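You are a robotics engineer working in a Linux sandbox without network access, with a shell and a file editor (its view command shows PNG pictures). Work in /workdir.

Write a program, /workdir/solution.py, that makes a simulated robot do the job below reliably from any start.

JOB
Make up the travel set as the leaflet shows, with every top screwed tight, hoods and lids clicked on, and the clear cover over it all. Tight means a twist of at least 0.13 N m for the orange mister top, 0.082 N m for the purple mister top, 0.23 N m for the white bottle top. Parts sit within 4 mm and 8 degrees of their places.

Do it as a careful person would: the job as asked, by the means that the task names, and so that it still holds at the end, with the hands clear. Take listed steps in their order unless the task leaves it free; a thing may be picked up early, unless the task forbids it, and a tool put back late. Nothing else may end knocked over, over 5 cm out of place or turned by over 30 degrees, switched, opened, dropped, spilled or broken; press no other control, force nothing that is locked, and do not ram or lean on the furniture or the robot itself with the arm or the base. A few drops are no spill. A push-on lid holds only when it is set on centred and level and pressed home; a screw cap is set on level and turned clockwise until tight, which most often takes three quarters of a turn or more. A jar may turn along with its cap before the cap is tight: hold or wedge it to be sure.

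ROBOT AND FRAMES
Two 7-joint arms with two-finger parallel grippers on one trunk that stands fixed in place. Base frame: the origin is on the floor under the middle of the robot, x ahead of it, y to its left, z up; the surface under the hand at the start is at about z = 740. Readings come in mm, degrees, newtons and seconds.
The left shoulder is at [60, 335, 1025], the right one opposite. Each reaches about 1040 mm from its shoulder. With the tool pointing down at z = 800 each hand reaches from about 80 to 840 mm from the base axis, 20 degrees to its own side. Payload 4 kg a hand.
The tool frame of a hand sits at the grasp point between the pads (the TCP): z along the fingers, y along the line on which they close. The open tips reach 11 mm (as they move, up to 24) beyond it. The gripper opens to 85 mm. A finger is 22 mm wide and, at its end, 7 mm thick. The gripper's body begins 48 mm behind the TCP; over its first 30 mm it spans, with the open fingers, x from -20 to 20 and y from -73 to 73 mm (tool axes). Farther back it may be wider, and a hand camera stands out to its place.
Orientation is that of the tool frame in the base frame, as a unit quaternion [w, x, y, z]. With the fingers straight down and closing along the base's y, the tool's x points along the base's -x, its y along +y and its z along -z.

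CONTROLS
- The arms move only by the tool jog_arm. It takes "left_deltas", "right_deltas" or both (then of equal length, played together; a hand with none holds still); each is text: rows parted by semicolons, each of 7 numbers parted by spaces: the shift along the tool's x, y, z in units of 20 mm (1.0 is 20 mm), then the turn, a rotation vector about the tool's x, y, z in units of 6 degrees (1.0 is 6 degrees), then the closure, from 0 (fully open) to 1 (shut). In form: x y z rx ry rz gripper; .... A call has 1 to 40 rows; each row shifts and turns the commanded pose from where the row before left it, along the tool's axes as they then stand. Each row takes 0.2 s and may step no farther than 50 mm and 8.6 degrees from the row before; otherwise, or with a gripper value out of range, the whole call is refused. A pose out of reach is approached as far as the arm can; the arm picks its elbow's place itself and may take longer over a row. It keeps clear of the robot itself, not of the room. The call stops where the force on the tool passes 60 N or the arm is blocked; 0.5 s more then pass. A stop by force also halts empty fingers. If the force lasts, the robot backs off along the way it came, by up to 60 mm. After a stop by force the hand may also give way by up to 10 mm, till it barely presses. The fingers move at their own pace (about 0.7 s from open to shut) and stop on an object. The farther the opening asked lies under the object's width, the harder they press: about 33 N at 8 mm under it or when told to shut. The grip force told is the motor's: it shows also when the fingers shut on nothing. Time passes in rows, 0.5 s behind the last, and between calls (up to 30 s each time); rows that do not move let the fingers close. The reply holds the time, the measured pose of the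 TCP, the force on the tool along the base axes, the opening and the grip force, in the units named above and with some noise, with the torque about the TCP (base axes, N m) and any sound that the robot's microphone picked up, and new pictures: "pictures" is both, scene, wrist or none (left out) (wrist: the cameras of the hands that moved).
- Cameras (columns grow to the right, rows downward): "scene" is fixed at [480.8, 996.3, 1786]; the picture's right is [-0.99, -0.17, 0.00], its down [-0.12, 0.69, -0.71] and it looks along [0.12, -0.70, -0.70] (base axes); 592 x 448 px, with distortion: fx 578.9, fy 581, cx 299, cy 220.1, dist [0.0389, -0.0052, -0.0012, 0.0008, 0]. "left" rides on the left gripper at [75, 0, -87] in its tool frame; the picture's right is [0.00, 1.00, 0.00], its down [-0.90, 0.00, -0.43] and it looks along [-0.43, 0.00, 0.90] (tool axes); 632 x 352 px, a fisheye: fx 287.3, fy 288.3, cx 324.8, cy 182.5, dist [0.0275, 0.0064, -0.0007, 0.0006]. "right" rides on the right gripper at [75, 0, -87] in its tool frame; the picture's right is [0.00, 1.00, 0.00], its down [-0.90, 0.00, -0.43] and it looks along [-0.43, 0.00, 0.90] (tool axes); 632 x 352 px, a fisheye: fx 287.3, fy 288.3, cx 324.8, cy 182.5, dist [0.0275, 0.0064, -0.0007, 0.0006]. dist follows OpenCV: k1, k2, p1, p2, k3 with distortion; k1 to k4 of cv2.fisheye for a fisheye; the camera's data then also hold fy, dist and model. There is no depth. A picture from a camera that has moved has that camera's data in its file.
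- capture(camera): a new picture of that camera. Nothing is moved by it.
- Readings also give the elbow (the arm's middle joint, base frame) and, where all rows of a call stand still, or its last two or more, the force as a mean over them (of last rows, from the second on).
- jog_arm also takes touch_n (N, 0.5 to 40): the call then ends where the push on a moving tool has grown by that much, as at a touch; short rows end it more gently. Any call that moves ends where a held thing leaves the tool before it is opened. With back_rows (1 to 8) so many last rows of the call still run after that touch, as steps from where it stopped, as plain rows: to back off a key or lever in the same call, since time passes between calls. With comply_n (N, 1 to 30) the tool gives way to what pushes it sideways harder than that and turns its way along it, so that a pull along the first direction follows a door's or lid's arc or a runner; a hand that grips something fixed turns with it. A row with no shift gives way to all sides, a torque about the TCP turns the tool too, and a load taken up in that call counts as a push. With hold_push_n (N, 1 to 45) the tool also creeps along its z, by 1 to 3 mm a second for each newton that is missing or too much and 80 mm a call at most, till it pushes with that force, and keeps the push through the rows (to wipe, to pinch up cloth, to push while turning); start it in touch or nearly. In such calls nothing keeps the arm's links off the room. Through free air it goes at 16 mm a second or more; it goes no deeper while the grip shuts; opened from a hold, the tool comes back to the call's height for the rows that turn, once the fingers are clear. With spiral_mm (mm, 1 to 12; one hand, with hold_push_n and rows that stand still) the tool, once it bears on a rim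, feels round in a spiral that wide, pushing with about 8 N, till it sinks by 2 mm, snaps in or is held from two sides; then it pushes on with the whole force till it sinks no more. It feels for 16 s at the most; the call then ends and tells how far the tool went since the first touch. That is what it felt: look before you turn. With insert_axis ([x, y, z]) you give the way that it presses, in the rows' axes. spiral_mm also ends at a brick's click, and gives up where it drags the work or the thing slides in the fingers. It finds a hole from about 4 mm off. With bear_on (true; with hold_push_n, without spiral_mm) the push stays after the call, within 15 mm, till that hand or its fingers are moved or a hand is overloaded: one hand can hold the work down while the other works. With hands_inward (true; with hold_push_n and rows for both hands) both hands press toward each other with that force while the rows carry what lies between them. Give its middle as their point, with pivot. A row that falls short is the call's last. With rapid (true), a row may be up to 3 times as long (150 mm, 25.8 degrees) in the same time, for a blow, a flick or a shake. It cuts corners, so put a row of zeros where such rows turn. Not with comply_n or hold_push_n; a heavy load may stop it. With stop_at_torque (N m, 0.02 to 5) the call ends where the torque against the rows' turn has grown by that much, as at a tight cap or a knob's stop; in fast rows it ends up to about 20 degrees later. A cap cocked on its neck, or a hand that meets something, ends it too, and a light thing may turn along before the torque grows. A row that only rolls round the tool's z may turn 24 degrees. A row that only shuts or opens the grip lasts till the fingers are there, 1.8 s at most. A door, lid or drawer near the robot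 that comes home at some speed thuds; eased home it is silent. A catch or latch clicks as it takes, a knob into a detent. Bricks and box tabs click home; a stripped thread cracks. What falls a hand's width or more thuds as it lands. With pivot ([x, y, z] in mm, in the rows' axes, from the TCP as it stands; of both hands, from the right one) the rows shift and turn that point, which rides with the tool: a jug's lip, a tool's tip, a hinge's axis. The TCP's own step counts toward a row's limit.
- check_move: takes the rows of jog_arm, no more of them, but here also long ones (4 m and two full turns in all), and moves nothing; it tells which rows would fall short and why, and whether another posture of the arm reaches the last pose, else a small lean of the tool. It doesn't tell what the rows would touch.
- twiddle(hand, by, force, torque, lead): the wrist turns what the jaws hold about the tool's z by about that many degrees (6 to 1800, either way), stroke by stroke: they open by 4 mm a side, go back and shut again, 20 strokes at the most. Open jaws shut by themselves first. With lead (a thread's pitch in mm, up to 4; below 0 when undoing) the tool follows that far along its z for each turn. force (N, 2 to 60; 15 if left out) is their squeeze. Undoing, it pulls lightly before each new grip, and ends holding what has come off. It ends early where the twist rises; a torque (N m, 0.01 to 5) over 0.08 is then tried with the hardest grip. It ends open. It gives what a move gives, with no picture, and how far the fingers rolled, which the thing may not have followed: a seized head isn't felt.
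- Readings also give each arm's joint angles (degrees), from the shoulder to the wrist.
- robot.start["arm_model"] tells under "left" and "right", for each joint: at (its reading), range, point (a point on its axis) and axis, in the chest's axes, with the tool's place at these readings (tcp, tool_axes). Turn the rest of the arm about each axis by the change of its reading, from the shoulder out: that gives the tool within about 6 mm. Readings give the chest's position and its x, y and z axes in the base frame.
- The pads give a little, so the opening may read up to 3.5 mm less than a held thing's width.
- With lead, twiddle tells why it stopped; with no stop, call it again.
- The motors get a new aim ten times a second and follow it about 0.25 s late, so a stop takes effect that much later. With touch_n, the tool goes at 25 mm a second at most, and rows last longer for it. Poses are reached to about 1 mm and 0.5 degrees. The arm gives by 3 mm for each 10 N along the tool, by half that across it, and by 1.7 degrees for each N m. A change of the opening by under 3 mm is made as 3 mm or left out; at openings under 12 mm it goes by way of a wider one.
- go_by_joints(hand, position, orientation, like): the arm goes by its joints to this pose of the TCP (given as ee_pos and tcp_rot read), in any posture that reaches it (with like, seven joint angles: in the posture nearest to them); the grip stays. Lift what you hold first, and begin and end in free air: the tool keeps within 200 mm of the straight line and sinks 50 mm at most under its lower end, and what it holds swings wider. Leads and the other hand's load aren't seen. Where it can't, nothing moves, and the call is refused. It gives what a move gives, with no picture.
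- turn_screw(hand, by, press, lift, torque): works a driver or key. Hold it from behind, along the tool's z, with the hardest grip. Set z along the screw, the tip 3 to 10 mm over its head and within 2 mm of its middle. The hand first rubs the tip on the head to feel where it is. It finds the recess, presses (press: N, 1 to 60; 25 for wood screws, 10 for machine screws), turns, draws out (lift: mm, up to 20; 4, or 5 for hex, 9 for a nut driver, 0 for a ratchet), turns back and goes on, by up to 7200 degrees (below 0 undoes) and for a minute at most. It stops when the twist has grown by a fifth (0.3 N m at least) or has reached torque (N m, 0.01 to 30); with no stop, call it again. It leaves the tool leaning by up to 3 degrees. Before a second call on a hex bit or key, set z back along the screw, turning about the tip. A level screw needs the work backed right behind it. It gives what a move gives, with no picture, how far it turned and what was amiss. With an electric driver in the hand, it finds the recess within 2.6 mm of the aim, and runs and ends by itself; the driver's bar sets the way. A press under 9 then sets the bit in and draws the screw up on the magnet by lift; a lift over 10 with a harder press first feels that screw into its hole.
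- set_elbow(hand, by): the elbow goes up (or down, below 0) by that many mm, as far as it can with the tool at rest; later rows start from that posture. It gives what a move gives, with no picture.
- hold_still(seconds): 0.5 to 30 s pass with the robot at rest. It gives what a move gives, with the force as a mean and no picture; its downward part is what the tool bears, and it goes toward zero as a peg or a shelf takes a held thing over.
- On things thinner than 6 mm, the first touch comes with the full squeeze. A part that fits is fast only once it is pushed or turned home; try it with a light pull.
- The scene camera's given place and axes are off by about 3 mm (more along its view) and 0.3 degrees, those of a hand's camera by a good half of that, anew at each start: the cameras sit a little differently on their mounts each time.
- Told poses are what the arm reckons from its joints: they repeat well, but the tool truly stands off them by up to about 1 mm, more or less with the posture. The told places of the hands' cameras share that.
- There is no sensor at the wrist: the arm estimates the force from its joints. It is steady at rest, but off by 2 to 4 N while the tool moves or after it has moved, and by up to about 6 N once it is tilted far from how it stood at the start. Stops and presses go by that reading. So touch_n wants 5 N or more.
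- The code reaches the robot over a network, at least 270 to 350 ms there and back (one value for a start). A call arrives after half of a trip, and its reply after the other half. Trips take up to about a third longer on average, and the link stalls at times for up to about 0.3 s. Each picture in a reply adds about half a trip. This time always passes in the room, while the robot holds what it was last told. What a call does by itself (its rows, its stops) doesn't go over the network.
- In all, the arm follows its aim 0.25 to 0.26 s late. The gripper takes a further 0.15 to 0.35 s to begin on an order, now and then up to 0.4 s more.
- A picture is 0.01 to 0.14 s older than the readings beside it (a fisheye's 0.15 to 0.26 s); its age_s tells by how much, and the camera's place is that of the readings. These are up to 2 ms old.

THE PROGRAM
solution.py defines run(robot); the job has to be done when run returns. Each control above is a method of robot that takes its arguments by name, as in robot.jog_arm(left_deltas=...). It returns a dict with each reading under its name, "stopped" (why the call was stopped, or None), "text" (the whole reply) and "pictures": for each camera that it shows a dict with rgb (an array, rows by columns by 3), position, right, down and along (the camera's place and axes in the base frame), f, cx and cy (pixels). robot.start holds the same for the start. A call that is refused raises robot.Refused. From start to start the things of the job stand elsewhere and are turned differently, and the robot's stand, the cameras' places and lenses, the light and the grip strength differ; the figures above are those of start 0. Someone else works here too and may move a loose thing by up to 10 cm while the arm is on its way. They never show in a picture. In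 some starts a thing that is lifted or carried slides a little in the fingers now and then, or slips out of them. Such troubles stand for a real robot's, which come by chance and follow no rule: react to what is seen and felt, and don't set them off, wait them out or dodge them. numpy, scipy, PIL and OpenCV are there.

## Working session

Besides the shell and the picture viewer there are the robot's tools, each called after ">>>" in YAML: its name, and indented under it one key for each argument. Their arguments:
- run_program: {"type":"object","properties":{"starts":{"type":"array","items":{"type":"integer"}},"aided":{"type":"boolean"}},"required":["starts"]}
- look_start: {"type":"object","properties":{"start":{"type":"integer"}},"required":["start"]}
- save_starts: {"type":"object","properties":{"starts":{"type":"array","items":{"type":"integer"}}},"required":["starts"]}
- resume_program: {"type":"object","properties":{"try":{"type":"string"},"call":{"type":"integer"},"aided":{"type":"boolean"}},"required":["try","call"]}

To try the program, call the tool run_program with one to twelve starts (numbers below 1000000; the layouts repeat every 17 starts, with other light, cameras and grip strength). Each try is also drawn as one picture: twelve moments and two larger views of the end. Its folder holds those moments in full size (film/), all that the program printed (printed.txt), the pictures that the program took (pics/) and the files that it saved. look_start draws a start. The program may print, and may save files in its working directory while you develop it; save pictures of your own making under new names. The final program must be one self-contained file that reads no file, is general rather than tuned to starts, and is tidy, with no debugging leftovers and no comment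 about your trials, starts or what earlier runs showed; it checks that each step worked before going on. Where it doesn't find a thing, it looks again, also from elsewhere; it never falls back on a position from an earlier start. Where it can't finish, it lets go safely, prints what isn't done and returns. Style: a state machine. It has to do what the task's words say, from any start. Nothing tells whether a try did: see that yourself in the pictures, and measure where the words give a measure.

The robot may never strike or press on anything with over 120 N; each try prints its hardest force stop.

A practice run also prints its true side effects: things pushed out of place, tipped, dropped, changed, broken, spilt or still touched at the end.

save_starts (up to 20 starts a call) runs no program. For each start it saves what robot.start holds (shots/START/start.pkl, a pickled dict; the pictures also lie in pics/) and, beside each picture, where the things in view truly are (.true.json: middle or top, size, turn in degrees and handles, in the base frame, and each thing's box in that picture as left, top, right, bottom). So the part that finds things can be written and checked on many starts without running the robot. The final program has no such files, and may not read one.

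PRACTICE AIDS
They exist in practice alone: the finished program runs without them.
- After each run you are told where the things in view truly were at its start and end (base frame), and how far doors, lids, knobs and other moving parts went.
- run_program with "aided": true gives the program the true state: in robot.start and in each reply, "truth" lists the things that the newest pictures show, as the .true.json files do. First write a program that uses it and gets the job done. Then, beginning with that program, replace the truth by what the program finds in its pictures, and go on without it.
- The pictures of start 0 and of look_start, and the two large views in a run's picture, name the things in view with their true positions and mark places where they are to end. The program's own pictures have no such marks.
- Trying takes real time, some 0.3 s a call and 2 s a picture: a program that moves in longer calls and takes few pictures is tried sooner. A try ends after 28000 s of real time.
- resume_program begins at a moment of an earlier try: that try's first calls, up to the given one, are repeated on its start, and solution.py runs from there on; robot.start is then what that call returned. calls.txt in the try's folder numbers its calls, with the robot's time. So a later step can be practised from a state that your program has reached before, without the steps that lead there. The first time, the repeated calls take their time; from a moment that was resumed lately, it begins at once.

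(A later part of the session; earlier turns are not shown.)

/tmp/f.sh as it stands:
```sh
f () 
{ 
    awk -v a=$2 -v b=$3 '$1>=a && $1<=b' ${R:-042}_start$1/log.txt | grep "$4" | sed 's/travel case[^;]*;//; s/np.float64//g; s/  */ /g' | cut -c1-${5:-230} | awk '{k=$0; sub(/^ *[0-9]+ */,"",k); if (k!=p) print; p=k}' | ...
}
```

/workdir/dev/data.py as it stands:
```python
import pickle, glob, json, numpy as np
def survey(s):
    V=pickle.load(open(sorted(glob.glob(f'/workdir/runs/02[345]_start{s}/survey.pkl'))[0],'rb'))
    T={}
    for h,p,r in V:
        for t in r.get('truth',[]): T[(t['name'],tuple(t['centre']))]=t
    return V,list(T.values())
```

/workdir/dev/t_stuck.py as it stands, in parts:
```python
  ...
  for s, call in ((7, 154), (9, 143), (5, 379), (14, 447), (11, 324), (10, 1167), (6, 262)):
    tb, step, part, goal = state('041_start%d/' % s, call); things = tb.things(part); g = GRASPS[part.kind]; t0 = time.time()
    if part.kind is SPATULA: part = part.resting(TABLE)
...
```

```bash
cd /workdir; cat dev/src/b_things.py; cat dev/shim.py; cat dev/x5.py
```

```text
# ------------------------------------------------------------------------------------------------ things

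# Log red/green and blue/green against the table, the spread of these, and the range of log brightness.
COLOURS = {
    'green': ((-0.50, -0.16), 0.09, -2.2, 0.4), 'yellow': ((0.13, -0.60), 0.09, -2.0, 0.5),
    'pink': ((0.42, 0.32), 0.09, -2.4, 0.3), 'orange': ((0.46, -0.43), 0.09, -1.5, 0.1),
    'purple': ((0.26, 0.71), 0.11, -1.7, 0.1), 'red': ((0.84, -0.03), 0.13, -2.0, -0.2),
    'teal': ((-0.61, 0.14), 0.10, -1.4, 0.4), 'white': ((-0.055, 0.12), 0.045, -1.0, 0.8),
    'clear': ((0.0, 0.02), 0.06, -0.7, 0.8), 'black': ((-0.07, 0.18), 0.13, -3.0, -1.0),
    'wood': ((0.21, -0.22), 0.08, -1.3, 0.1), 'plate': ((-0.18, 0.22), 0.05, -0.7, 0.5),
    'navy': ((-0.29, 0.36), 0.08, -1.6, -0.3)}


@dataclass(frozen=True, eq=False)
class Kind:
    """A round thing, described by pairs of radius and height over its foot.

    Its rings are the edges that tell it from above, its rims are the other ones. It has its colour from the
    first to the last of the tinted heights, and at the start its foot is at the given z.
    """
    name: str
    colour: str
    tinted: tuple
    profile: tuple
    rings: tuple
    rims: tuple = ()
    hollow: tuple = ((0, 0),)
    foot: float = TABLE

    @property
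    def height(self):
        return self.profile[-1][1]

    @property
    def tail(self):
        return -self.profile[0][1]

    @property
    def radius(self):
        return max(r for r, _ in self.profile)

    def radius_at(self, height):
        radii, heights = zip(*self.profile)
        return np.interp(height, heights, radii, 0, 0)

    def holds(self, points):
        """Which points lie inside the material."""
        radii, heights = zip(*self.hollow)
        out, z = np.hypot(points[..., 0], points[..., 1]), points[..., 2]
        return (out < self.radius_at(z) - 0.3) & (out > np.interp(z, heights, radii, -1, -1) + 0.3)

    def slices(self):
        """Radii and heights of circles all along the outside."""
        return np.vstack([np.linspace(a, b, 2 + int((b[1] - a[1]) / 9)) for a, b in zip(self.profile, self.profile[1:])])


def squeeze_bottle(colour):
    return Kind(colour + ' bottle', colour, (2, 80), ((18, 0), (18, 63), (10, 70), (10, 86)), ((7, 86), (17.7, 64)),
                ((17.3, 0.5),), ((7, 3), (7, 86)))


def mister_top(colour):
    profile = ((1.6, -68), (1.6, -26), (3.5, -20), (3.5, -0.1), (12, 0), (12, 16), (8.5, 16.5), (8.5, 22), (7, 23), (7, 38))
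    return Kind(colour + ' mister top', colour, (2, 36), profile, ((6.8, 37), (12.1, 16)), ((12, 0),), foot=818.0)


def hood(colour):
    return Kind(colour + ' hood', colour, (4, 24), ((11, 0), (11, 24)), ((10.8, 24),), ((11, 0),))


MISTER = Kind('mister bottle', 'clear', (2, 88), ((16.5, 0), (16.5, 68), (9.5, 75), (9.5, 90)),
              ((9.2, 90), (16.3, 68), (16.3, 35), (15.5, 1)))
GREEN, YELLOW, PINK = (squeeze_bottle(colour) for colour in ('green', 'yellow', 'pink'))
ORANGE_TOP, PURPLE_TOP = mister_top('orange'), mister_top('purple')
ORANGE_HOOD, PURPLE_HOOD = hood('orange'), hood('purple')
CAP = Kind('white bottle top', 'white', (2, 20), ((13.5, 0), (13.5, 22)), ((13.15, 21.3),),
           ((13.4, 0), (11, 0), (11, 17)), ((11, 0), (11, 17)))
POT = Kind('cream pot', 'white', (2, 28), ((21.3, 0), (21.3, 21), (19.5, 22), (19.5, 30)), ((16.25, 30), (19.5, 30)),
           ((16.25, 4), (21.3, 21), (21, 0.5)), ((16.25, 4), (16.25, 30)))
LID = Kind('pot lid', 'teal', (1, 10), ((22.5, 0), (22.5, 11)), ((22.4, 10.6),),
           ((22.5, 0), (20, 0), (20, 8)), ((20, 0), (20, 8)))
FUNNEL = Kind('funnel', 'red', (1, 50), ((23, 0), (23, 3), (5.7, 35), (4.8, 54)), ((23.1, 2), (3, 54.5)),
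              hollow=((21.5, 0), (4, 35), (3, 54)))
DROPPER = Kind('dropper', 'black', (58, 80), ((3.7, 0), (3.7, 55), (7, 56), (7, 78), (5, 81), (2, 85)), ((7.1, 78),),
               ((3.8, 3), (7, 57)), foot=746.0)
SPATULA = Kind('spatula', 'red', (3, 75), ((3.7, 0), (3.7, 50), (8, 51), (8, 78)), (), ((3.8, 3),), foot=746.0)
PADDLE = (16, 3)
HOODS, STICKS = (ORANGE_HOOD, PURPLE_HOOD), (DROPPER, SPATULA)


@dataclass(frozen=True, eq=False)
class Fixture:
    """A box-like thing. Its blocks and its marks, of the telling colour, are (from u, to u, width, top z)."""
    name: str
    colour: str
    blocks: tuple
    marks: tuple
    foot: float = TABLE
    tail: float = 0.0

    @property
    def height(self):
        return max(top for *_, top in self.blocks) - TABLE


CASE = Fixture('case', 'plate', ((-156, 156, 136, 770),), ((-151, 151, 126, 770),))
RACK = Fixture('rack', 'wood', ((-112, -3, 40, 818), (-112, 112, 48, 768)),
               ((-110, 110, 38, 766), (-112, 112, 48, 744)))
COVER = Fixture('cover', 'navy', ((-155, 155, 134, 853), (-30, 30, 15, 872)),
                ((-30, 30, 15, 870), (-30, 30, 15, 860)))

PLATE = 770.0
# The case's wells: place along and across it, radius, and height of the floor.
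WELLS = ((-120, 31, 16.7, 748), (-60, 31, 16.7, 748), (0, 31, 18.15, 748), (60, 31, 18.15, 748),
         (120, 31, 18.15, 748), (-112, -31, 21.8, 758), (-46, -31, 21.8, 758), (22, -31, 23.3, 758),
         (80, -31, 3.95, 748), (125, -31, 3.95, 748))
RACK_HOLES = {PURPLE_TOP: -85, ORANGE_TOP: -30, SPATULA: 35, DROPPER: 85}
# In the order in which they are searched for, the plainest first.
LOOSE = {GREEN: 1, YELLOW: 1, PINK: 1, FUNNEL: 1, LID: 2, POT: 2, PURPLE_HOOD: 1, ORANGE_HOOD: 1, CAP: 3, MISTER: 2}


def outline(kind, eye, pitch=1.6):
    """The edges of a part for an eye in its own frame: points, tangents, and which of them are in sight."""
    if kind is COVER:
        points, tangents = joined([rectangle(305.5, 128.8, 0, 4), rectangle(59, 15.2, kind.height, 1.5)])
        return points, tangents, np.ones(len(points), bool)
    edges = [circle(r, h, int((50 + 3 * r) / pitch)) for r, h in kind.rings + kind.rims]
    if kind is SPATULA:
        edges.append(rectangle(*PADDLE, kind.height, 0.6 * pitch))
    real = [True] * sum(len(points) for points, _ in edges)
    facing = azimuth(eye)
    for (r0, h0), (r1, h1) in zip(kind.profile, kind.profile[1:]):
        cosine = (r0 + (r1 - r0) * (eye[2] - h0) / (h1 - h0)) / (math.hypot(eye[0], eye[1]) + 1e-6)
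        for side in (-1, 1) if h1 - h0 > 8 else ():
            out = turn(facing + side * math.degrees(math.acos(np.clip(cosine, -1, 1))))[:, 0]
            if kind is SPATULA and h1 == kind.height:
                out = np.sign(out) * (*PADDLE, 0) / PADDLE[0]
            edges.append(line(r0 * out + h0 * UP, r1 * out + h1 * UP, pitch))
            real += [abs(cosine) < 0.5] * len(edges[-1][0])
    points, tangents = joined(edges)
    rays = points[:, None] + np.arange(2.5, 100)[:, None] * unit(eye - points)[:, None]
    return points, tangents, np.array(real) & ((kind is MISTER) | ~kind.holds(rays).any(1))


@dataclass(eq=False)
class Thing:
    """A thing at its place. It is doubtful if it has not been seen well enough to be taken."""
    kind: object
    xy: np.ndarray
    foot: float = TABLE
    yaw: float = 0.0
    axis: tuple = (0.0, 0.0, 1.0)
    doubtful: bool = False

    @classmethod
    def about(cls, kind, middle, axis, yaw=0.0):
        foot = middle - (kind.height - kind.tail) / 2 * np.array(axis)
        return cls(kind, foot[:2], foot[2], yaw, tuple(axis))

    @property
    def frame(self):
        return swung(self.axis) @ turn(self.yaw)

    @property
    def upright(self):
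        return self.tilt < 3

    @property
    def tilt(self):
        return math.degrees(math.atan2(math.hypot(*self.axis[:2]), self.axis[2]))

    @property
    def in_order(self):
        """Whether it is known to stand as such things do at the start."""
        return self.upright and abs(self.foot - self.kind.foot) < 2 and not self.doubtful

    @property
    def flipped(self):
        return Thing.about(self.kind, self.middle, -np.array(self.axis), self.yaw)

    @property
    def top(self):
        return self.centre(self.kind.height)

    @property
    def middle(self):
        return self.centre((self.kind.height - self.kind.tail) / 2)

    def centre(self, height=0.0):
        return point(self.xy, self.foot) + height * np.array(self.axis)

    def at(self, u, v=0.0):
        return self.xy + turn(self.yaw)[:2, :2] @ (u, v)

    def hulls(self):
        """Sets of points whose convex hulls cover the thing."""
        if isinstance(self.kind, Fixture):
            hulls = [np.array([(u, v, z) for u in np.linspace(a, b, 20) for v in np.linspace(-w / 2, w / 2, 9)
                               for z in (0, top - TABLE)]) for a, b, w, top in self.kind.blocks]
        else:
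            rims = [circle(r, h, 12)[0] for r, h in self.kind.slices]
            hulls = [np.vstack(pair) for pair in zip(rims, rims[1:])]
        frame = self.frame
        return [self.centre() + hull @ frame.T for hull in hulls]

    def surface(self):
        return np.vstack(self.hulls())

    @property
    def highest(self):
        return self.surface()[:, 2].max()

    def resting(self, level):
        """The same thing, with its lowest point at a level."""
        return replace(self, foot=self.foot + level - self.surface()[:, 2].min())

    def distance(self, points):
        """How far each of some points is from the thing, or from the space under it."""
        if isinstance(self.kind, Fixture):
            local = (points - self.centre()) @ self.frame
            gaps = np.array([np.stack([np.abs(local[..., 0] - (a + b) / 2) - (b - a) / 2, np.abs(local[..., 1]) - w / 2,
                                       local[..., 2] - top + TABLE], -1) for a, b, w, top in self.kind.blocks])
        else:
            gaps = np.array([np.stack([np.hypot(points[..., 0] - x, points[..., 1] - y) - r, points[..., 2] - z], -1)
                             for x, y, z, r in self._columns()])
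        return (np.linalg.norm(np.maximum(gaps, 0), axis=-1) + np.minimum(gaps.max(-1), 0)).min(0)

    def _columns(self):
        """Upright cylinders (x, y, top z, radius) that hold a round thing."""
        slices = dict(self.kind.slices).items() if self.upright else self.kind.slices
        return [(*self.centre(h) + r * math.hypot(*self.axis[:2]) * UP, r) for r, h in slices]


# ======== DEV SHIM ========
import pickle, base64, zlib, time, traceback, dataclasses
np.set_printoptions(suppress=True, precision=2, linewidth=220)
KINDS = {k.name: k for k in (MISTER, GREEN, YELLOW, PINK, ORANGE_TOP, PURPLE_TOP, ORANGE_HOOD, PURPLE_HOOD, CAP, POT, LID, FUNNEL, DROPPER, SPATULA, CASE, RACK, COVER)}
LOG = []; META = {}; CALL = [0]; JOB = [None]; QUIET = [0]
def log(*a):
    LOG.append('%4d ' % CALL[0] + ' '.join(str(x) for x in a))
def T(t): return '%s(%.1f,%.1f,%.1f y%.1f %s%s)' % (t.kind.name[:9], *t.xy, t.foot, t.yaw, 'ax%.1f,%.1f' % tuple(np.degrees(t.axis[:2])) if t.tilt < 12 else 't%.0f az%.0f' % (t.tilt, azimuth(t.axis)), ' ?' * t.doubtful)
def PS(p): return '%s h%.1f l%.1f r%.1f' % (p.grip.round(1), p.heading, p.lean, p.roll)
class Spy:
    def __init__(s, r): s.r = r; s.start = r.start; s.Refused = r.Refused; s.truth = r.start.get('truth')
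    def __getattr__(s, n):
        f = getattr(s.r, n)
        def g(**k):
            CALL[0] += 1
            try: r = f(**k)
            except s.Refused as e: log('  . REFUSED', n, e); raise
            if r.get('truth'): s.truth = r['truth']
            notes = [l[:140] for l in r['text'].split('\n') if l and not l.startswith(('left_', 'right_', 'chest', 'time_s', 'left joints', 'right joints', 'truth', 'picture'))]
            h = k.get('hand') or k.get('camera') or ('left' if 'left_deltas' in k else 'right')
            ax = Rotation.from_quat(np.roll(r[h + '_tcp_rot'], -1)).as_matrix(); p = Pose.of(np.array(r[h + '_ee_pos']), ax)
            log('  .', n[:3], h[0], '%.0fs' % r['time_s'], PS(p), 'F', r[h + '_wrist_force'], 'o', r[h + '_opening'], r[h + '_grip_force'],
                'J', np.round(r[h + '_joint angles']).astype(int) if n[0] == 'g' else '', {x: k[x] for x in k if x in ('touch_n', 'spiral_mm')} or '', notes or '')
            return r
        return g
_look = Arm.look
def look(self, *a):
    v = _look(self, *a); v.call = CALL[0]
    META[CALL[0]] = (self.side, {k: x for k, x in v.picture.items() if k != 'rgb'}, v.tcp, v.tool, v.opening, self.camera_offset, self.white)
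    tr = self.robot.truth
    if tr and JOB[0].todo:
        key = JOB[0].step.kind.name.split()[-1] if JOB[0].step.kind is not MISTER else 'mister bottle'
        log('    truth', '; '.join('%s %s y%d t%d %s' % (t['name'][:13], [int(x) for x in t['centre'][:2]], t['yaw'], t['tilt'], [int(x) for x in t['foot_top_z']]) for t in tr if (key in t['name'] or t['name'] == 'travel case' or t['tilt'] > 3)))
    return v
Arm.look = look
th = lambda t: (t.kind.name, [float(x) for x in t.xy], float(t.foot), float(t.yaw), tuple(float(x) for x in t.axis), bool(t.doubtful))
ht = lambda t: Thing(KINDS[t[0]], np.array(t[1]), *t[2:])
_fp = fit_part
def best_fit(views, guesses, *a, **k):
    g = max(guesses, key=lambda g: _fp(views, g, *a, **k)[1]); return fit_part(views, g, *a, **k)
def fit_part(views, part, freedom, *a, **k):
    r, s = _fp(views, part, freedom, *a, **k); view = views[0]
    if not QUIET[0]:
        log('    fit', T(part), '->', T(r), 'top', r.top, 's%.2f' % s)
        META.setdefault('fits', []).append((view.call, part.kind.name, part.xy, part.foot, part.yaw, part.axis, freedom, a, k, (r.xy, r.foot, r.yaw, r.axis), s))
    return r, s
_best = Search.best
def best(self, chart):
    QUIET[0] = 1; r = _best(self, chart); QUIET[0] = 0; log('    search', self.kind.name, r[0] and T(r[0]), '%.3f' % r[1])
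    META.setdefault('searches', []).append(([v.call for v in self.views], self.kind.name, [th(t) for t in self.things], (chart.x.mean(), chart.y.mean()), r[0] and th(r[0]), r[1], JOB[0].robot.truth)); return r
Search.best = best
_fc = fit_case
def fit_case(views, case, *a):
    r, s = _fc(views, case, *a); log('    case', T(r), 's%.2f' % s); return r, s
_tt = Job.turn_tight
def turn_tight(self, holder, first, last):
    rest, move, tw = holder.pose.heading, self.arm.move, []
    def spy(*a, **k):
        r = move(*a, **k)
        if k.get('swing') == 6: tw.append(wrap(rest - holder.pose.heading) / GIVE)
        return r
    self.arm.move = spy
    try: return _tt(self, holder, first, last)
    finally: del self.arm.move; log('    twists', self.step.kind.name, 'stroke %.0f' % (first.heading - last.heading), np.round(tw, 2))
Job.turn_tight = turn_tight
def dump(j):
    return dict(case=th(j.table.case), rack=th(j.table.rack), loose=[th(t) for t in j.table.loose], placed=[(w, th(t)) for w, t in j.table.placed], todo=[STEPS.index(s) for s in j.todo],
                progress={k: float(v) if isinstance(v, float) else int(v) for k, v in dataclasses.asdict(j.progress).items()}, side=j.arm and j.arm.side,
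                arms={s: (a.camera_offset.tolist(), a.white.tolist(), float(a.width), a.parked) for s, a in j.arms.items()})
def restore(j, d):
    j.table.case, j.table.rack = ht(d['case']), ht(d['rack']); j.table.loose = [ht(t) for t in d['loose']]; j.table.placed = [(w, ht(t)) for w, t in d['placed']]
    j.todo = list(STEPS[-d['todo']:]) if isinstance(d['todo'], int) else [STEPS[i] for i in d['todo']]; j.surveys = 1; j.arm = j.arms.get(d['side'])
    j.progress = Progress(**d['progress']) if 'progress' in d else Progress(set_in=d['fastening'])
    if j.progress.set_in: j.part = j.table.placed[-1][1]
    for s, (o, w, width, parked) in d['arms'].items():
        a = j.arms[s]; a.camera_offset, a.white, a.width, a.parked = np.array(o), np.array(w), width, parked
class Halt(Exception): pass
def traced(name):
    f = getattr(Job, name)
    def g(self):
        if name in ('choose', 'fasten'):
            META.setdefault('states', {})[CALL[0]] = dump(self)
            if name == 'choose' and len(STEPS) - len(self.todo) >= STOP: raise Halt()
        log('==', name, self.todo and self.step)
        try: r = f(self)
        except (Trouble, self.robot.Refused) as e:
            log('!! TROUBLE' if str(e) != '-' else 'trouble', name, e)
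            if ONE_TROUBLE and name not in ('approach', 'choose'): raise Halt()
            raise
        if name == 'survey': log('    world', [T(t) for t in self.table.things()], [a.camera_offset for a in self.arms.values()])
        if name in ('choose', 'put_aside') and r.__name__ in ('approach', 'deliver'):
            p = self.plan; log('    plan', p.side, T(self.part), 'take', PS(p.take), 'leave', PS(p.leave), p.hold if name == 'choose' else '', '' if p.end is self.goal else 'VIA ' + T(p.end))
        if name == 'inspect': log('    inspected', r.__name__, T((self.table.loose if r.__name__ == 'choose' else self.table.things())[-1]))
        if name == 'check' and r.__name__ == 'review' or name in ('press_with_tips', 'put_aside', 'show'): log('!!', name, self.step, r.__name__)
        return r
    g.__name__ = name; setattr(Job, name, g)
for n in 'survey choose inspect approach grip put_aside show set_down aim insert press release fasten press_with_tips screw check review recover give_up finish'.split():
    traced(n)
def print(*a): log('PRINT', *a)
def run(robot):
    import builtins
    j = JOB[0] = Job(Spy(robot)); t0 = time.process_time()
    if STATE:
        CALL[0] = STATE[0]; restore(j, STATE[1]); real = j.survey
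        def first():
            j.survey = real; return j.fasten if j.progress.set_in else j.choose
        j.survey = first
    try: j.run()
    except Halt: pass
    except Exception: log('!! CRASH', traceback.format_exc())
    open('log.txt', 'w').write('\n'.join(LOG) + '\n'); pickle.dump(META, open('meta.pkl', 'wb'))
    builtins.print('left', len(j.todo), 'cpu %.0f' % (time.process_time() - t0), *[l[:900 if 'CRASH' in l else 110] for l in LOG if '!!' in l][:SHOW], sep=' | ')
# experiment: whole job with deliberate drops and unpressed lids
import random
RND = [None]; DROPS = set(); UNPRESSED = set()
_init = Job.__init__
def init(self, robot):
    _init(self, robot)
    r = RND[0] = random.Random(int(abs(robot.start['left_ee_pos'][0]) * 10) + int(robot.start['pictures']['left']['rgb'].sum() % 1000))
    DROPS.update(r.sample(range(19), 5)); UNPRESSED.update(r.sample((7, 8, 14, 15), 2))
Job.__init__ = init
_carry = Job.carry
def carry(self, pose):
    i = STEPS.index(self.step); r = RND[0]
    if i not in DROPS: return _carry(self, pose)
    DROPS.discard(i)
    arm = self.arm; arm.resync(); start = arm.told
    height = max(start.grip[2], clear_height(start, pose, arm.opening, self.table.things(), self.load.surface))
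    share = r.choice((0, r.uniform(0.1, 0.5), r.uniform(0.1, 1)))
    way = [start.toward(pose, s).at_height(height).within_reach(arm.side) for s in np.linspace(0, share, 5)]
    lift, out = (start.at_height(min(height, start.grip[2] + rise)) for rise in (30, straight_rise(self.load.kind)))
    arm.move(lift, pace=10); arm.move(out, *way, pace=22, swing=5)
    at = self.carried.centre()
    try: arm.move(self.grasp.wide + 10, rest=6)
    except Trouble: pass
    log('!! DROP', i, at.round(0))
    raise Trouble('-')
Job.carry = carry
_press = Job.press
def press(self):
    i = STEPS.index(self.step)
    if i in UNPRESSED: UNPRESSED.discard(i); return self.release
    return _press(self)
Job.press = press
def give_up(self):
    log('!! GIVEUP', self.step); well = self.step.well
    if self.load and self.arm.holding:
        self.put_aside()
        if self.plan.end is self.goal: self.plan = replace(self.plan, leave=self.plan.take, end=self.part)
        self.set_down()
    self.load = None; self.clear_hands()
    self.todo = [s for s in self.todo if s.well != well and s.kind is not COVER]; self.progress = Progress()
    return self.survey if self.todo else None
Job.give_up = give_up
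```

```bash
cd /workdir/runs; sed -i 's/041_start/${R:-042}_start/' /tmp/f.sh; . /tmp/f.sh; f 19 770 850 . 260 90
```

```text
 770 . jog r 1803s [777.2 -72.3 856.5] h20.0 l37.3 r0.2 F [-1.6, 1.3, 0.2] o 26.8 32.5 J 
 771 . jog r 1804s [777.3 -72.9 856.3] h20.0 l37.3 r0.2 F [-2.1, 3.2, 2.5] o 26.8 32.0 J 
 772 . jog r 1806s [777.6 -71.8 856.5] h19.6 l37.3 r-0.2 F [-1.5, 2.2, -0.1] o 26.8 32.9 J 
 773 . jog r 1807s [778.1 -71.8 853.6] h19.6 l37.2 r-0.2 F [-0.5, 0.8, 3.4] o 26.8 32.2 J {'touch_n': 6} ["stopped in row 5 (right hand): the force on the tool changed by as much as was asked; the commanded pose now lies on the row's line, as far "]
 774 . jog r 1808s [778. -72. 859.5] h19.7 l37.3 r-0.2 F [-2.5, 1.5, 0.4] o 26.8 32.8 J 
 775 . jog r 1810s [776.3 -72.6 856.8] h20.1 l37.2 r-0.2 F [-1.8, 1.4, -0.4] o 26.8 32.4 J 
 776 . jog r 1811s [777. -71.7 856.2] h20.0 l37.6 r0.1 F [-1.0, 2.0, 1.5] o 26.8 32.4 J 
 777 . jog r 1812s [776.9 -72.9 855.9] h20.3 l37.2 r-0.1 F [-1.9, 0.2, 1.7] o 26.8 32.5 J 
 778 . jog r 1814s [776.9 -72.9 856.1] h19.6 l37.1 r-0.2 F [-0.7, 1.4, 1.0] o 26.8 33.1 J 
 779 . jog r 1815s [776.7 -73.2 856.6] h19.7 l37.1 r0.4 F [-2.1, 1.5, 1.6] o 26.8 32.5 J 
 780 . jog r 1816s [776.6 -72.4 856.4] h20.1 l37.2 r-0.1 F [0.0, 1.5, -1.1] o 26.8 32.4 J 
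 781 . jog r 1818s [777.4 -71.3 853.7] h20.3 l37.1 r-0.1 F [-1.9, 1.6, 0.6] o 26.8 32.6 J {'touch_n': 6} ["stopped in row 5 (right hand): the force on the tool changed by as much as was asked; the commanded pose now lies on the row's line, as far "]
 782 . jog r 1819s [777.2 -71.7 859.4] h20.3 l37.1 r-0.1 F [-0.6, 1.8, 1.4] o 26.8 32.4 J 
 783 . jog r 1820s [775.7 -73.5 856.2] h19.7 l37.4 r0.1 F [-0.5, 0.1, 0.6] o 26.8 32.7 J 
 784 . jog r 1822s [777.1 -73.1 856.6] h19.7 l37.4 r0.1 F [-0.4, 1.8, 0.5] o 26.8 33.1 J 
 785 . jog r 1823s [776.3 -73.5 855.6] h20.1 l37.1 r-0.2 F [-0.6, 1.9, 0.9] o 26.8 32.2 J 
 786 . jog r 1824s [777. -73.1 856.6] h20.3 l37.1 r-0.1 F [0.1, 1.5, 2.0] o 26.8 32.6 J 
 787 . jog r 1826s [777.5 -73.2 853.6] h20.2 l37.5 r-0.3 F [-1.1, 0.7, 2.0] o 26.8 31.9 J {'touch_n': 6} ["stopped in row 5 (right hand): the force on the tool changed by as much as was asked; the commanded pose now lies on the row's line, as far "]
 788 . jog r 1827s [776.8 -73.7 859.2] h20.2 l37.2 r0.0 F [-2.3, 2.5, 0.3] o 26.8 32.7 J 
 789 . jog r 1829s [776.3 -74.4 856.1] h19.6 l37.2 r0.1 F [-0.5, 1.5, 2.5] o 26.8 32.0 J 
 790 . jog r 1830s [778. -73.6 856.3] h19.7 l37.2 r0.1 F [-1.7, 0.4, -0.3] o 26.8 32.3 J 
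 791 . jog r 1831s [777.2 -74.1 856.8] h20.2 l37.2 r0.0 F [-1.7, 0.6, 0.7] o 26.8 33.0 J 
 792 . jog r 1833s [778. -74.1 853.7] h20.2 l37.4 r-0.1 F [-2.5, 2.7, 1.7] o 26.8 32.8 J {'touch_n': 6} ["stopped in row 5 (right hand): the force on the tool changed by as much as was asked; the commanded pose now lies on the row's line, as far "]
 793 . jog r 1834s [777.4 -74.6 859.6] h20.1 l37.2 r0.3 F [-2.4, 1.0, 0.6] o 26.8 32.7 J 
 794 . jog r 1836s [777.7 -73.7 856. ] h20.1 l37.2 r0.3 F [-2.5, 1.0, 1.7] o 26.8 32.7 J 
 795 . jog r 1837s [777.6 -73.3 856.9] h19.8 l36.9 r-0.0 F [-1.4, 1.2, 2.5] o 26.8 32.7 J 
 796 . jog r 1838s [778. -73.6 856.8] h19.8 l37.4 r0.4 F [-1.0, 1.8, 1.5] o 26.8 31.9 J 
 797 . jog r 1840s [778.8 -74.1 844.8] h19.7 l37.4 r0.1 F [-2.7, 1.2, 4.9] o 26.8 33.0 J {'touch_n': 6} 
 797 == release white bottle top at well 5
 798 . jog r 1842s [778.8 -74.1 844.9] h19.7 l37.4 r0.1 F [-1.8, 2.4, 0.2] o 34.0 0.0 J 
 799 . jog r 1844s [779.5 -74.3 871.1] h19.7 l37.4 r0.1 F [-2.0, 2.9, -0.2] o 34.0 0.0 J 
 799 == fasten white bottle top at well 5
 799 == screw white bottle top at well 5
 800 . jog r 1845s [778.9 -73.6 949.3] h19.9 l37.3 r0.1 F [1.0, 2.3, 1.3] o 34.0 0.0 J 
 801 . go_ r 1850s [ 400.1 -450.2 1040.1] h-20.1 l9.9 r0.1 F [-0.6, 0.7, 0.2] o 34.0 0.0 J [-92 20 -93 104 25 68 -26] 
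 802 . go_ l 1854s [699.2 110.1 999.9] h-67.2 l45.9 r0.0 F [0.2, 0.2, -0.7] o 49.6 0.1 J [ -25 87 -122 74 82 77 16] 
 803 . go_ r 1860s [ 720.3 -103.3 949.6] h27.9 l70.0 r-0.1 F [-1.6, 2.6, -0.4] o 34.0 0.0 J [-13 47 -37 114 5 -41 26] 
 804 . jog r 1863s [738.1 -94.5 900.3] h27.8 l70.0 r-0.0 F [-0.2, 2.0, 1.2] o 85.2 0.1 J 
 804 truth orange mister [746, 163] y-174 t0 [756, 862]; purple mister [754, 104] y176 t0 [756, 862]
 804 case case(726.0,38.8,740.0 y-82.0 ax0.0,0.0) s0.88
 805 . jog r 1865s [738. -94.5 900.5] h27.9 l70.0 r-0.1 F [-0.1, 1.9, 1.3] o 45.2 0.2 J 
 806 . jog r 1867s [770. -78.1 885.1] h27.9 l70.0 r-0.1 F [-0.8, 1.5, 1.1] o 45.2 0.0 J 
 807 . jog r 1871s [769.6 -77.7 794.9] h27.9 l70.0 r-0.1 F [-0.9, 2.4, 0.9] o 45.2 0.1 J {'touch_n': 8} 
 808 . jog r 1874s [769.7 -77.8 795.1] h27.8 l70.0 r-0.0 F [-0.7, 2.9, 1.1] o 35.6 38.3 J 
 809 . jog l 1876s [777.9 -72.6 950.4] h-66.9 l46.0 r0.1 F [-0.5, -1.2, -0.1] o 39.6 0.1 J 
 810 . jog l 1878s [777.4 -72.8 869.1] h-66.8 l46.1 r0.1 F [1.1, -0.1, -0.8] o 39.6 0.1 J 
 810 truth orange mister [746, 163] y-174 t0 [756, 862]; purple mister [754, 104] y176 t0 [756, 862]
 810 fit white bot(773.3,-75.7,825.0 y-82.1 ax0.0,0.0) -> white bot(774.6,-76.9,825.0 y-82.1 ax0.0,-0.0) top [774.57 -76.87 846.97] s0.18
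 810 !! TROUBLE screw the white bottle top is not on its bottle
 810 PRINT screw: the white bottle top is not on its bottle
 810 == recover white bottle top at well 5
 811 . jog l 1879s [777.4 -72.8 869.3] h-66.8 l46.1 r0.1 F [1.2, -0.2, -0.8] o 39.6 0.1 J 
 812 . jog l 1881s [777. -73.6 950.3] h-66.9 l46.0 r0.2 F [0.6, -0.9, -1.9] o 39.6 0.1 J 
 813 . go_ l 1886s [ 399.6 450.8 1040.3] h20.2 l9.9 r0.2 F [0.7, -2.3, -1.1] o 39.6 0.0 J [-93 19 -92 104 24 68 -26] 
 814 . jog r 1887s [769.7 -77.8 795.1] h27.8 l70.0 r-0.0 F [-0.8, 2.7, 0.7] o 43.2 0.1 J 
 815 . jog r 1889s [770.1 -78.3 951. ] h27.8 l70.0 r-0.0 F [-0.9, 2.1, 1.1] o 43.2 0.0 J 
 816 . go_ r 1896s [ 400.1 -449.5 1040.1] h-20.0 l10.0 r-0.1 F [-1.4, 1.8, 1.1] o 43.2 0.2 J [-93 19 -92 104 24 68 -26] 
 816 == survey white bottle top at well 5
 817 . go_ r 1899s [ 559.8 -275.6 950.1] h11.9 l25.0 r-0.0 F [-1.6, 1.2, 1.3] o 43.2 0.1 J [-44 33 -70 109 53 43 -40] 
 818 . jog r 1901s [ 558.6 -274.8 919.1] h11.9 l25.0 r-0.0 F [-1.6, -0.4, -0.8] o 85.2 0.1 J 
 818 truth orange mister [746, 163] y-174 t0 [756, 862]; purple mister [754, 104] y176 t0 [756, 862]
 819 . jog r 1904s [559.2 -45.5 918.7] h11.9 l25.0 r-0.0 F [-0.3, 0.9, -0.6] o 85.2 0.1 J 
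 819 truth orange mister [746, 163] y-174 t0 [756, 862]; purple mister [754, 104] y176 t0 [756, 862]
 820 . jog r 1906s [728.6 -45.7 917.9] h11.9 l25.0 r-0.0 F [-1.2, 1.7, 1.2] o 85.2 0.0 J 
 820 truth orange mister [746, 163] y-174 t0 [756, 862]; purple mister [754, 104] y176 t0 [756, 862]
 821 . jog r 1909s [ 729.5 -275.3 918.7] h11.9 l25.0 r-0.0 F [-1.5, 0.3, 0.6] o 85.2 0.0 J 
 821 truth orange mister [746, 163] y-174 t0 [756, 862]; purple mister [754, 104] y176 t0 [756, 862]
 822 . jog r 1911s [ 729.6 -275. 950.3] h11.9 l25.0 r-0.0 F [-2.0, 0.8, 1.0] o 85.2 0.1 J 
 823 . go_ r 1915s [ 400.5 -449.9 1040.4] h-19.9 l10.2 r-0.1 F [-0.7, 1.8, 0.0] o 85.2 0.0 J [-93 20 -93 104 25 68 -26] 
 824 . go_ l 1917s [559.2 425.2 949.6] h12.2 l24.8 r0.3 F [0.6, -1.1, 0.0] o 39.6 0.1 J [-58 36 -72 108 60 48 -53] 
 825 . jog l 1920s [559.9 423.7 919. ] h11.9 l25.3 r-0.1 F [1.1, -0.7, -1.2] o 85.2 0.1 J 
 825 truth orange mister [746, 163] y-174 t0 [756, 862]; purple mister [754, 104] y176 t0 [756, 862]
 826 . jog l 1923s [559. 174.1 919.3] h11.9 l25.3 r-0.3 F [0.5, -0.9, 0.3] o 85.2 0.1 J 
 826 truth orange mister [746, 163] y-174 t0 [756, 862]; purple mister [754, 104] y176 t0 [756, 862]
 827 . jog l 1926s [728.8 173.9 919.7] h11.8 l25.3 r-0.3 F [0.7, 0.2, -0.1] o 85.2 0.1 J 
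 827 truth orange mister [746, 163] y-174 t0 [756, 862]; purple mister [754, 104] y176 t0 [756, 862]
 828 . jog l 1929s [729.3 423.5 919.3] h11.9 l25.3 r-0.3 F [0.3, -3.4, -0.3] o 85.2 0.1 J 
 828 truth orange mister [746, 163] y-174 t0 [756, 862]; purple mister [754, 104] y176 t0 [756, 862]
 828 case case(731.6,41.5,740.0 y-82.0 ax0.0,0.0) s0.63
 828 case case(731.6,41.5,740.0 y-82.1 ax0.0,0.0) s0.65
 828 world ['case(731.6,41.5,740.0 y-82.1 ax0.0,0.0)', 'rack(756.0,-263.0,740.0 y-111.0 ax0.0,0.0)', 'spatula(743.5,-293.7,746.0 y-111.0 ax0.0,0.0)', 'dropper(724.5,-341.4,746.0 y-111.0 ax0.0,0.0)', 'cover(717.0,442.0,740.0 y6.0 ax0.0,0.0)', 'funnel(554.0,274.
 828 == review white bottle top at well 5
 828 == inspect white bottle top at well 5
 829 . jog l 1934s [729.8 423.7 950.8] h11.8 l25.3 r-0.4 F [0.0, -2.1, -1.3] o 85.2 0.1 J 
 830 . go_ l 1937s [ 400.3 450.3 1040. ] h19.9 l10.1 r-0.0 F [0.6, -1.5, -1.9] o 85.2 0.1 J [-92 22 -95 104 27 70 -30] 
 831 . go_ r 1942s [710.5 -97.6 949.4] h19.8 l49.9 r-0.1 F [-1.8, 2.1, 1.1] o 85.2 0.0 J [-10 42 -47 102 110 26 -94] 
 832 . jog r 1944s [711.1 -97.6 907.7] h20.2 l49.9 r0.0 F [-0.5, 0.9, 1.3] o 85.2 0.0 J 
 832 truth orange mister [746, 163] y-174 t0 [756, 862]; purple mister [754, 104] y176 t0 [756, 862]
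 833 . jog r 1947s [712.3 -1.6 908. ] h20.2 l31.2 r0.1 F [-0.2, 1.0, 0.1] o 85.2 0.0 J 
 833 truth orange mister [746, 163] y-174 t0 [756, 862]; purple mister [754, 104] y176 t0 [756, 862]
```

```bash
cd /workdir/runs; grep -v '  \. jog' 042_start19/log.txt | awk '$1>=700 && $1<=1000' | sed 's/np.float64//g; s/  */ /g' | grep -v 'go_ ' | grep -v truth | cut -c1-240 | head -70; cat ../dev/lib.py
```

```text
 738 twists white bottle top stroke 22 [ 0.07 -0.04 -0.08 -0.04 -0.02 -0.13 -0.08 -0.08 -0.04 -0.08 -0.08 -0.11 -0.11 -0.12 -0.04 -0.12 -0.12 -0.16 -0.07 0.28 0.36]
 744 == check white bottle top at well 4
 745 case case(731.5,40.3,740.0 y-81.9 ax0.0,0.0) s0.89
 745 fit white bot(770.7,-14.7,821.0 y-82.4 ax0.0,0.0) -> white bot(769.7,-14.2,821.0 y-82.4 ax0.0,-0.0) top [769.65 -14.2 843.04] s0.90
 745 PRINT done: white bottle top at well 4
 745 == choose white bottle top at well 5
 745 plan right white bot(596.0,-364.0,740.0 y0.0 ax0.0,0.0) take [ 596. -364. 759.] h-19.1 l37.0 r0.0 leave [779.2 -74.1 844. ] h19.9 l37.0 r0.0 Hold(lean=37, height=19, short=0.0) 
 745 == approach white bottle top at well 5
 750 fit white bot(597.7,-361.6,740.0 y0.0 ax0.0,0.0) -> white bot(597.5,-364.2,740.1 y-0.0 ax-0.0,-0.0) top [ 597.45 -364.24 762.08] s0.87
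 750 == grip white bottle top at well 5
 753 == aim white bottle top at well 5
 756 fit white bot(746.7,-87.0,840.6 y38.7 ax0.2,-0.1) -> white bot(746.7,-87.0,840.6 y38.7 ax0.2,-0.1) top [746.81 -87.07 862.6 ] s0.38
 756 case case(729.7,40.9,740.0 y-82.1 ax0.0,0.0) s0.91
 756 fit pink bott(776.9,-73.7,748.0 y-82.3 ax0.0,0.0) -> pink bott(777.0,-73.4,748.1 y-82.3 ax0.4,0.3) top [777.53 -73.01 834.13] s0.80
 756 == insert white bottle top at well 5
 797 == release white bottle top at well 5
 799 == fasten white bottle top at well 5
 799 == screw white bottle top at well 5
 804 case case(726.0,38.8,740.0 y-82.0 ax0.0,0.0) s0.88
 810 fit white bot(773.3,-75.7,825.0 y-82.1 ax0.0,0.0) -> white bot(774.6,-76.9,825.0 y-82.1 ax0.0,-0.0) top [774.57 -76.87 846.97] s0.18
 810 !! TROUBLE screw the white bottle top is not on its bottle
 810 PRINT screw: the white bottle top is not on its bottle
 810 == recover white bottle top at well 5
 816 == survey white bottle top at well 5
 828 case case(731.6,41.5,740.0 y-82.0 ax0.0,0.0) s0.63
 828 case case(731.6,41.5,740.0 y-82.1 ax0.0,0.0) s0.65
 828 world ['case(731.6,41.5,740.0 y-82.1 ax0.0,0.0)', 'rack(756.0,-263.0,740.0 y-111.0 ax0.0,0.0)', 'spatula(743.5,-293.7,746.0 y-111.0 ax0.0,0.0)', 'dropper(724.5,-341.4,746.0 y-111.0 ax0.0,0.0)', 'cover(717.0,442.0,740.0 y6.0 ax0.0,0.0)'
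 828 == review white bottle top at well 5
 828 == inspect white bottle top at well 5
 835 search white bottle top white bot(778.5,-73.2,833.4 y269.9 ax-0.4,1.3) 0.344
 835 fit white bot(778.5,-73.2,833.4 y269.9 ax-0.4,1.3) -> white bot(778.5,-73.1,833.4 y269.9 ax-0.2,0.9) top [778.41 -72.77 855.36] s0.60
 835 inspected choose white bot(778.5,-73.1,833.4 y269.9 ax-0.2,0.9)
 835 == choose white bottle top at well 5
 835 plan right white bot(778.5,-73.1,833.4 y269.9 ax-0.2,0.9) take [778.4 -72.8 852.4] h20.0 l36.9 r0.0 leave [778.9 -73. 844. ] h20.0 l37.0 r0.0 Hold(lean=37, height=19, short=0.0) 
 835 == approach white bottle top at well 5
 839 fit white bot(780.5,-76.3,833.4 y269.9 ax-0.2,0.9) -> white bot(778.3,-73.6,833.4 y269.9 ax-0.2,0.9) top [778.17 -73.31 855.36] s0.87
 839 == grip white bottle top at well 5
 842 == aim white bottle top at well 5
 845 fit white bot(746.7,-85.1,841.1 y270.5 ax-0.3,0.0) -> white bot(746.9,-84.9,841.1 y270.5 ax-0.3,0.0) top [746.81 -84.93 863.11] s0.32
 845 case case(723.2,39.8,740.0 y-84.7 ax0.0,0.0) s0.87
 845 == aim white bottle top at well 5
 848 fit white bot(732.4,-88.4,839.6 y270.3 ax-0.4,0.1) -> white bot(732.3,-88.3,839.6 y270.3 ax-0.4,0.1) top [732.12 -88.26 861.55] s0.45
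 848 case case(722.2,39.7,740.0 y-85.1 ax0.0,0.0) s0.92
 848 fit pink bott(763.2,-77.2,748.0 y-82.3 ax0.0,0.0) -> pink bott(763.2,-77.2,748.0 y-82.3 ax-1.2,-0.6) top [761.39 -78.17 833.95] s0.16
 848 !! TROUBLE aim the pink bottle is not in its well
 848 PRINT aim: the pink bottle is not in its well
 848 == recover white bottle top at well 5
 848 == put_aside white bottle top at well 5
 848 plan right white bot(778.3,-73.6,833.4 y269.9 ax-0.2,0.9 ?) take [778.2 -73.4 852.4] h20.0 l36.9 r0.0 leave [ 689.3 -185.4 759.4] h13.4 l36.8 r0.0 VIA white bot(690.0,-185.0,740.0 y0.0 ax-0.0,-0.0)
 848 !! put_aside white bottle top at well 5 deliver
 848 == set_down white bottle top at well 5
 850 !! TROUBLE set_down the right arm stopped: stopped in row 15 (right hand): the force on the tool passed its limit at 73 N (the readings are from after the stop); the commanded pose is now the measured one
 850 PRINT set_down: the right arm stopped: stopped in row 15 (right hand): the force on the tool passed its limit at 73 N (the readings are from after the stop); the commanded pose is now the measured one
 850 == recover white bottle top at well 5
 850 == put_aside white bottle top at well 5
 850 plan right white bot(778.3,-73.6,833.4 y269.9 ax-0.2,0.9 ?) take [778.2 -73.4 852.4] h20.0 l36.9 r0.0 leave [ 689.3 -185.4 759.4] h13.4 l36.8 r0.0 VIA white bot(690.0,-185.0,740.0 y0.0 ax-0.0,-0.0)
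 850 !! put_aside white bottle top at well 5 deliver
 850 == set_down white bottle top at well 5
 852 !! TROUBLE set_down the right arm stopped: stopped in row 9 (right hand): the force on the tool passed its limit at 75 N (the readings are from after the stop); the commanded pose is now the measured one
 852 PRINT set_down: the right arm stopped: stopped in row 9 (right hand): the force on the tool passed its limit at 75 N (the readings are from after the stop); the commanded pose is now the measured one
 852 == recover white bottle top at well 5
 852 == put_aside white bottle top at well 5
 852 plan right white bot(778.3,-73.6,833.4 y269.9 ax-0.2,0.9 ?) take [778.2 -73.4 852.4] h20.0 l36.9 r0.0 leave [ 689.3 -185.4 759.4] h13.4 l36.8 r0.0 VIA white bot(690.0,-185.0,740.0 y0.0 ax-0.0,-0.0)
 852 !! put_aside white bottle top at well 5 deliver
 852 == set_down white bottle top at well 5
 854 !! TROUBLE set_down the right arm stopped: stopped in row 9 (right hand): the force on the tool passed its limit at 80 N (the readings are from after the stop); the commanded pose is now the measured one
 854 PRINT set_down: the right arm stopped: stopped in row 9 (right hand): the force on the tool passed its limit at 80 N (the readings are from after the stop); the commanded pose is now the measured one
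 854 == recover white bottle top at well 5
 854 == put_aside white bottle top at well 5
 854 plan right white bot(778.3,-73.6,833.4 y269.9 ax-0.2,0.9 ?) take [778.2 -73.4 852.4] h20.0 l36.9 r0.0 leave [ 689.3 -185.4 759.4] h13.4 l36.8 r0.0 VIA white bot(690.0,-185.0,740.0 y0.0 ax-0.0,-0.0)
import sys, glob, pickle, json
sys.path.insert(0,'/workdir/dev')
exec(''.join(open(f).read() for f in sorted(glob.glob('/workdir/dev/src/[a-y]_*.py'))))
np.set_printoptions(suppress=True, precision=2, linewidth=200)
from cam import tile, save
from data import survey
def qmat(q): return Rotation.from_quat([q[1], q[2], q[3], q[0]]).as_matrix()
def mkview(h,p,r,offset=(0,0,0),white=None): return View(p,np.array(r[h+'_ee_pos'],float),qmat(r[h+'_tcp_rot']),r[h+'_opening'],np.array(offset,float),white)
def oldview(path,offset=(0,0,0)):
    p,r=pickle.load(open(path,'rb'))
    h=min(HANDS,key=lambda h:np.linalg.norm(p['position']-r[h+'_ee_pos']))
    return mkview(h,p,r,offset),r
def sviews(s,cal=True):
    V,T=survey(s); out=[]
    for h in ('right','left'):
        vs=[mkview(*v) for v in V if v[0]==h]; o=camera_offset(vs) if cal else np.zeros(3); w=np.median([v.table for v in vs],0)
        out+=[mkview(*v,o,w) for v in V if v[0]==h]
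    return out,T
def draw(v,pts=(),box=None,k=3,gain=1.2,cols=((255,0,255),(0,255,255),(255,255,0),(0,255,0))):
    im=np.clip(v.rgb*gain,0,255).astype(np.uint8); x0,y0,x1,y1=box or (0,0,632,352)
    im=np.pad(im,((200,200),(200,200),(0,0)))[y0+200:y1+200,x0+200:x1+200]
    im=cv2.resize(im,None,fx=k,fy=k,interpolation=cv2.INTER_CUBIC)
    for P,c in zip(pts,cols):
        for u in v.project(P): cv2.circle(im,(int((u[0]-x0+.5)*k*16-8),int((u[1]-y0+.5)*k*16-8)),10,c,-1,cv2.LINE_AA,4)
    return im
NAMES={MISTER:'mister bottle',GREEN:'green sq',YELLOW:'yellow sq',PINK:'pink sq',ORANGE_TOP:'orange mister top',PURPLE_TOP:'purple mister top',ORANGE_HOOD:'orange mister hood',PURPLE_HOOD:'purple mister hood',CAP:'white bottle top',POT:'cream pot',LID:'lid',FUNNEL:'funnel',DROPPER:'dropper',SPATULA:'spatula'}
KINDS={k.name:k for k in list(NAMES)+[CASE,RACK,COVER]}
def world(s): return [Thing(KINDS[n],np.array(xy,float),f,y) for n,xy,f,y in pickle.load(open('/workdir/dev/worlds.pkl','rb'))[s]]
_META={}
def rview(run,call):
    d=rundir(run)
    if d not in _META: _META[d]=pickle.load(open(d+'/meta.pkl','rb'))
    side,p,tcp,tool,op,off,white=_META[d][call]
    if d+'p' not in _META:
        fs=sorted((f for f in glob.glob(d+'/pics/*.png') if 'scene' not in f),key=lambda f:int(f.split('/')[-1].split('_')[0])); calls=sorted(k for k in _META[d] if isinstance(k,int)); M={}; i=0
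        pos=[json.load(open(f[:-3]+'json'))['position'] if os.path.exists(f[:-3]+'json') else (0,0,0) for f in fs]
        for c in calls:
            for j in range(i,len(fs)):
                if np.linalg.norm(np.subtract(pos[j],_META[d][c][1]['position']))<0.15: M[c]=fs[j]; i=j+1; break
        _META[d+'p']=M
    p=dict(p,rgb=cv2.imread(_META[d+'p'][call])[...,::-1].copy()); v=View(p,tcp,tool,op,off,white); v.call=call; return v
import os
def meta(run): return pickle.load(open(rundir(run)+'/meta.pkl','rb'))
def gray(m): return np.repeat((np.clip(m,0,1)*255).astype(np.uint8)[...,None],3,2)
def rundir(run):
    d='/workdir/runs/'+run.rstrip('/')
    return d if os.path.isdir(d) else glob.glob(d+'*')[0]
```

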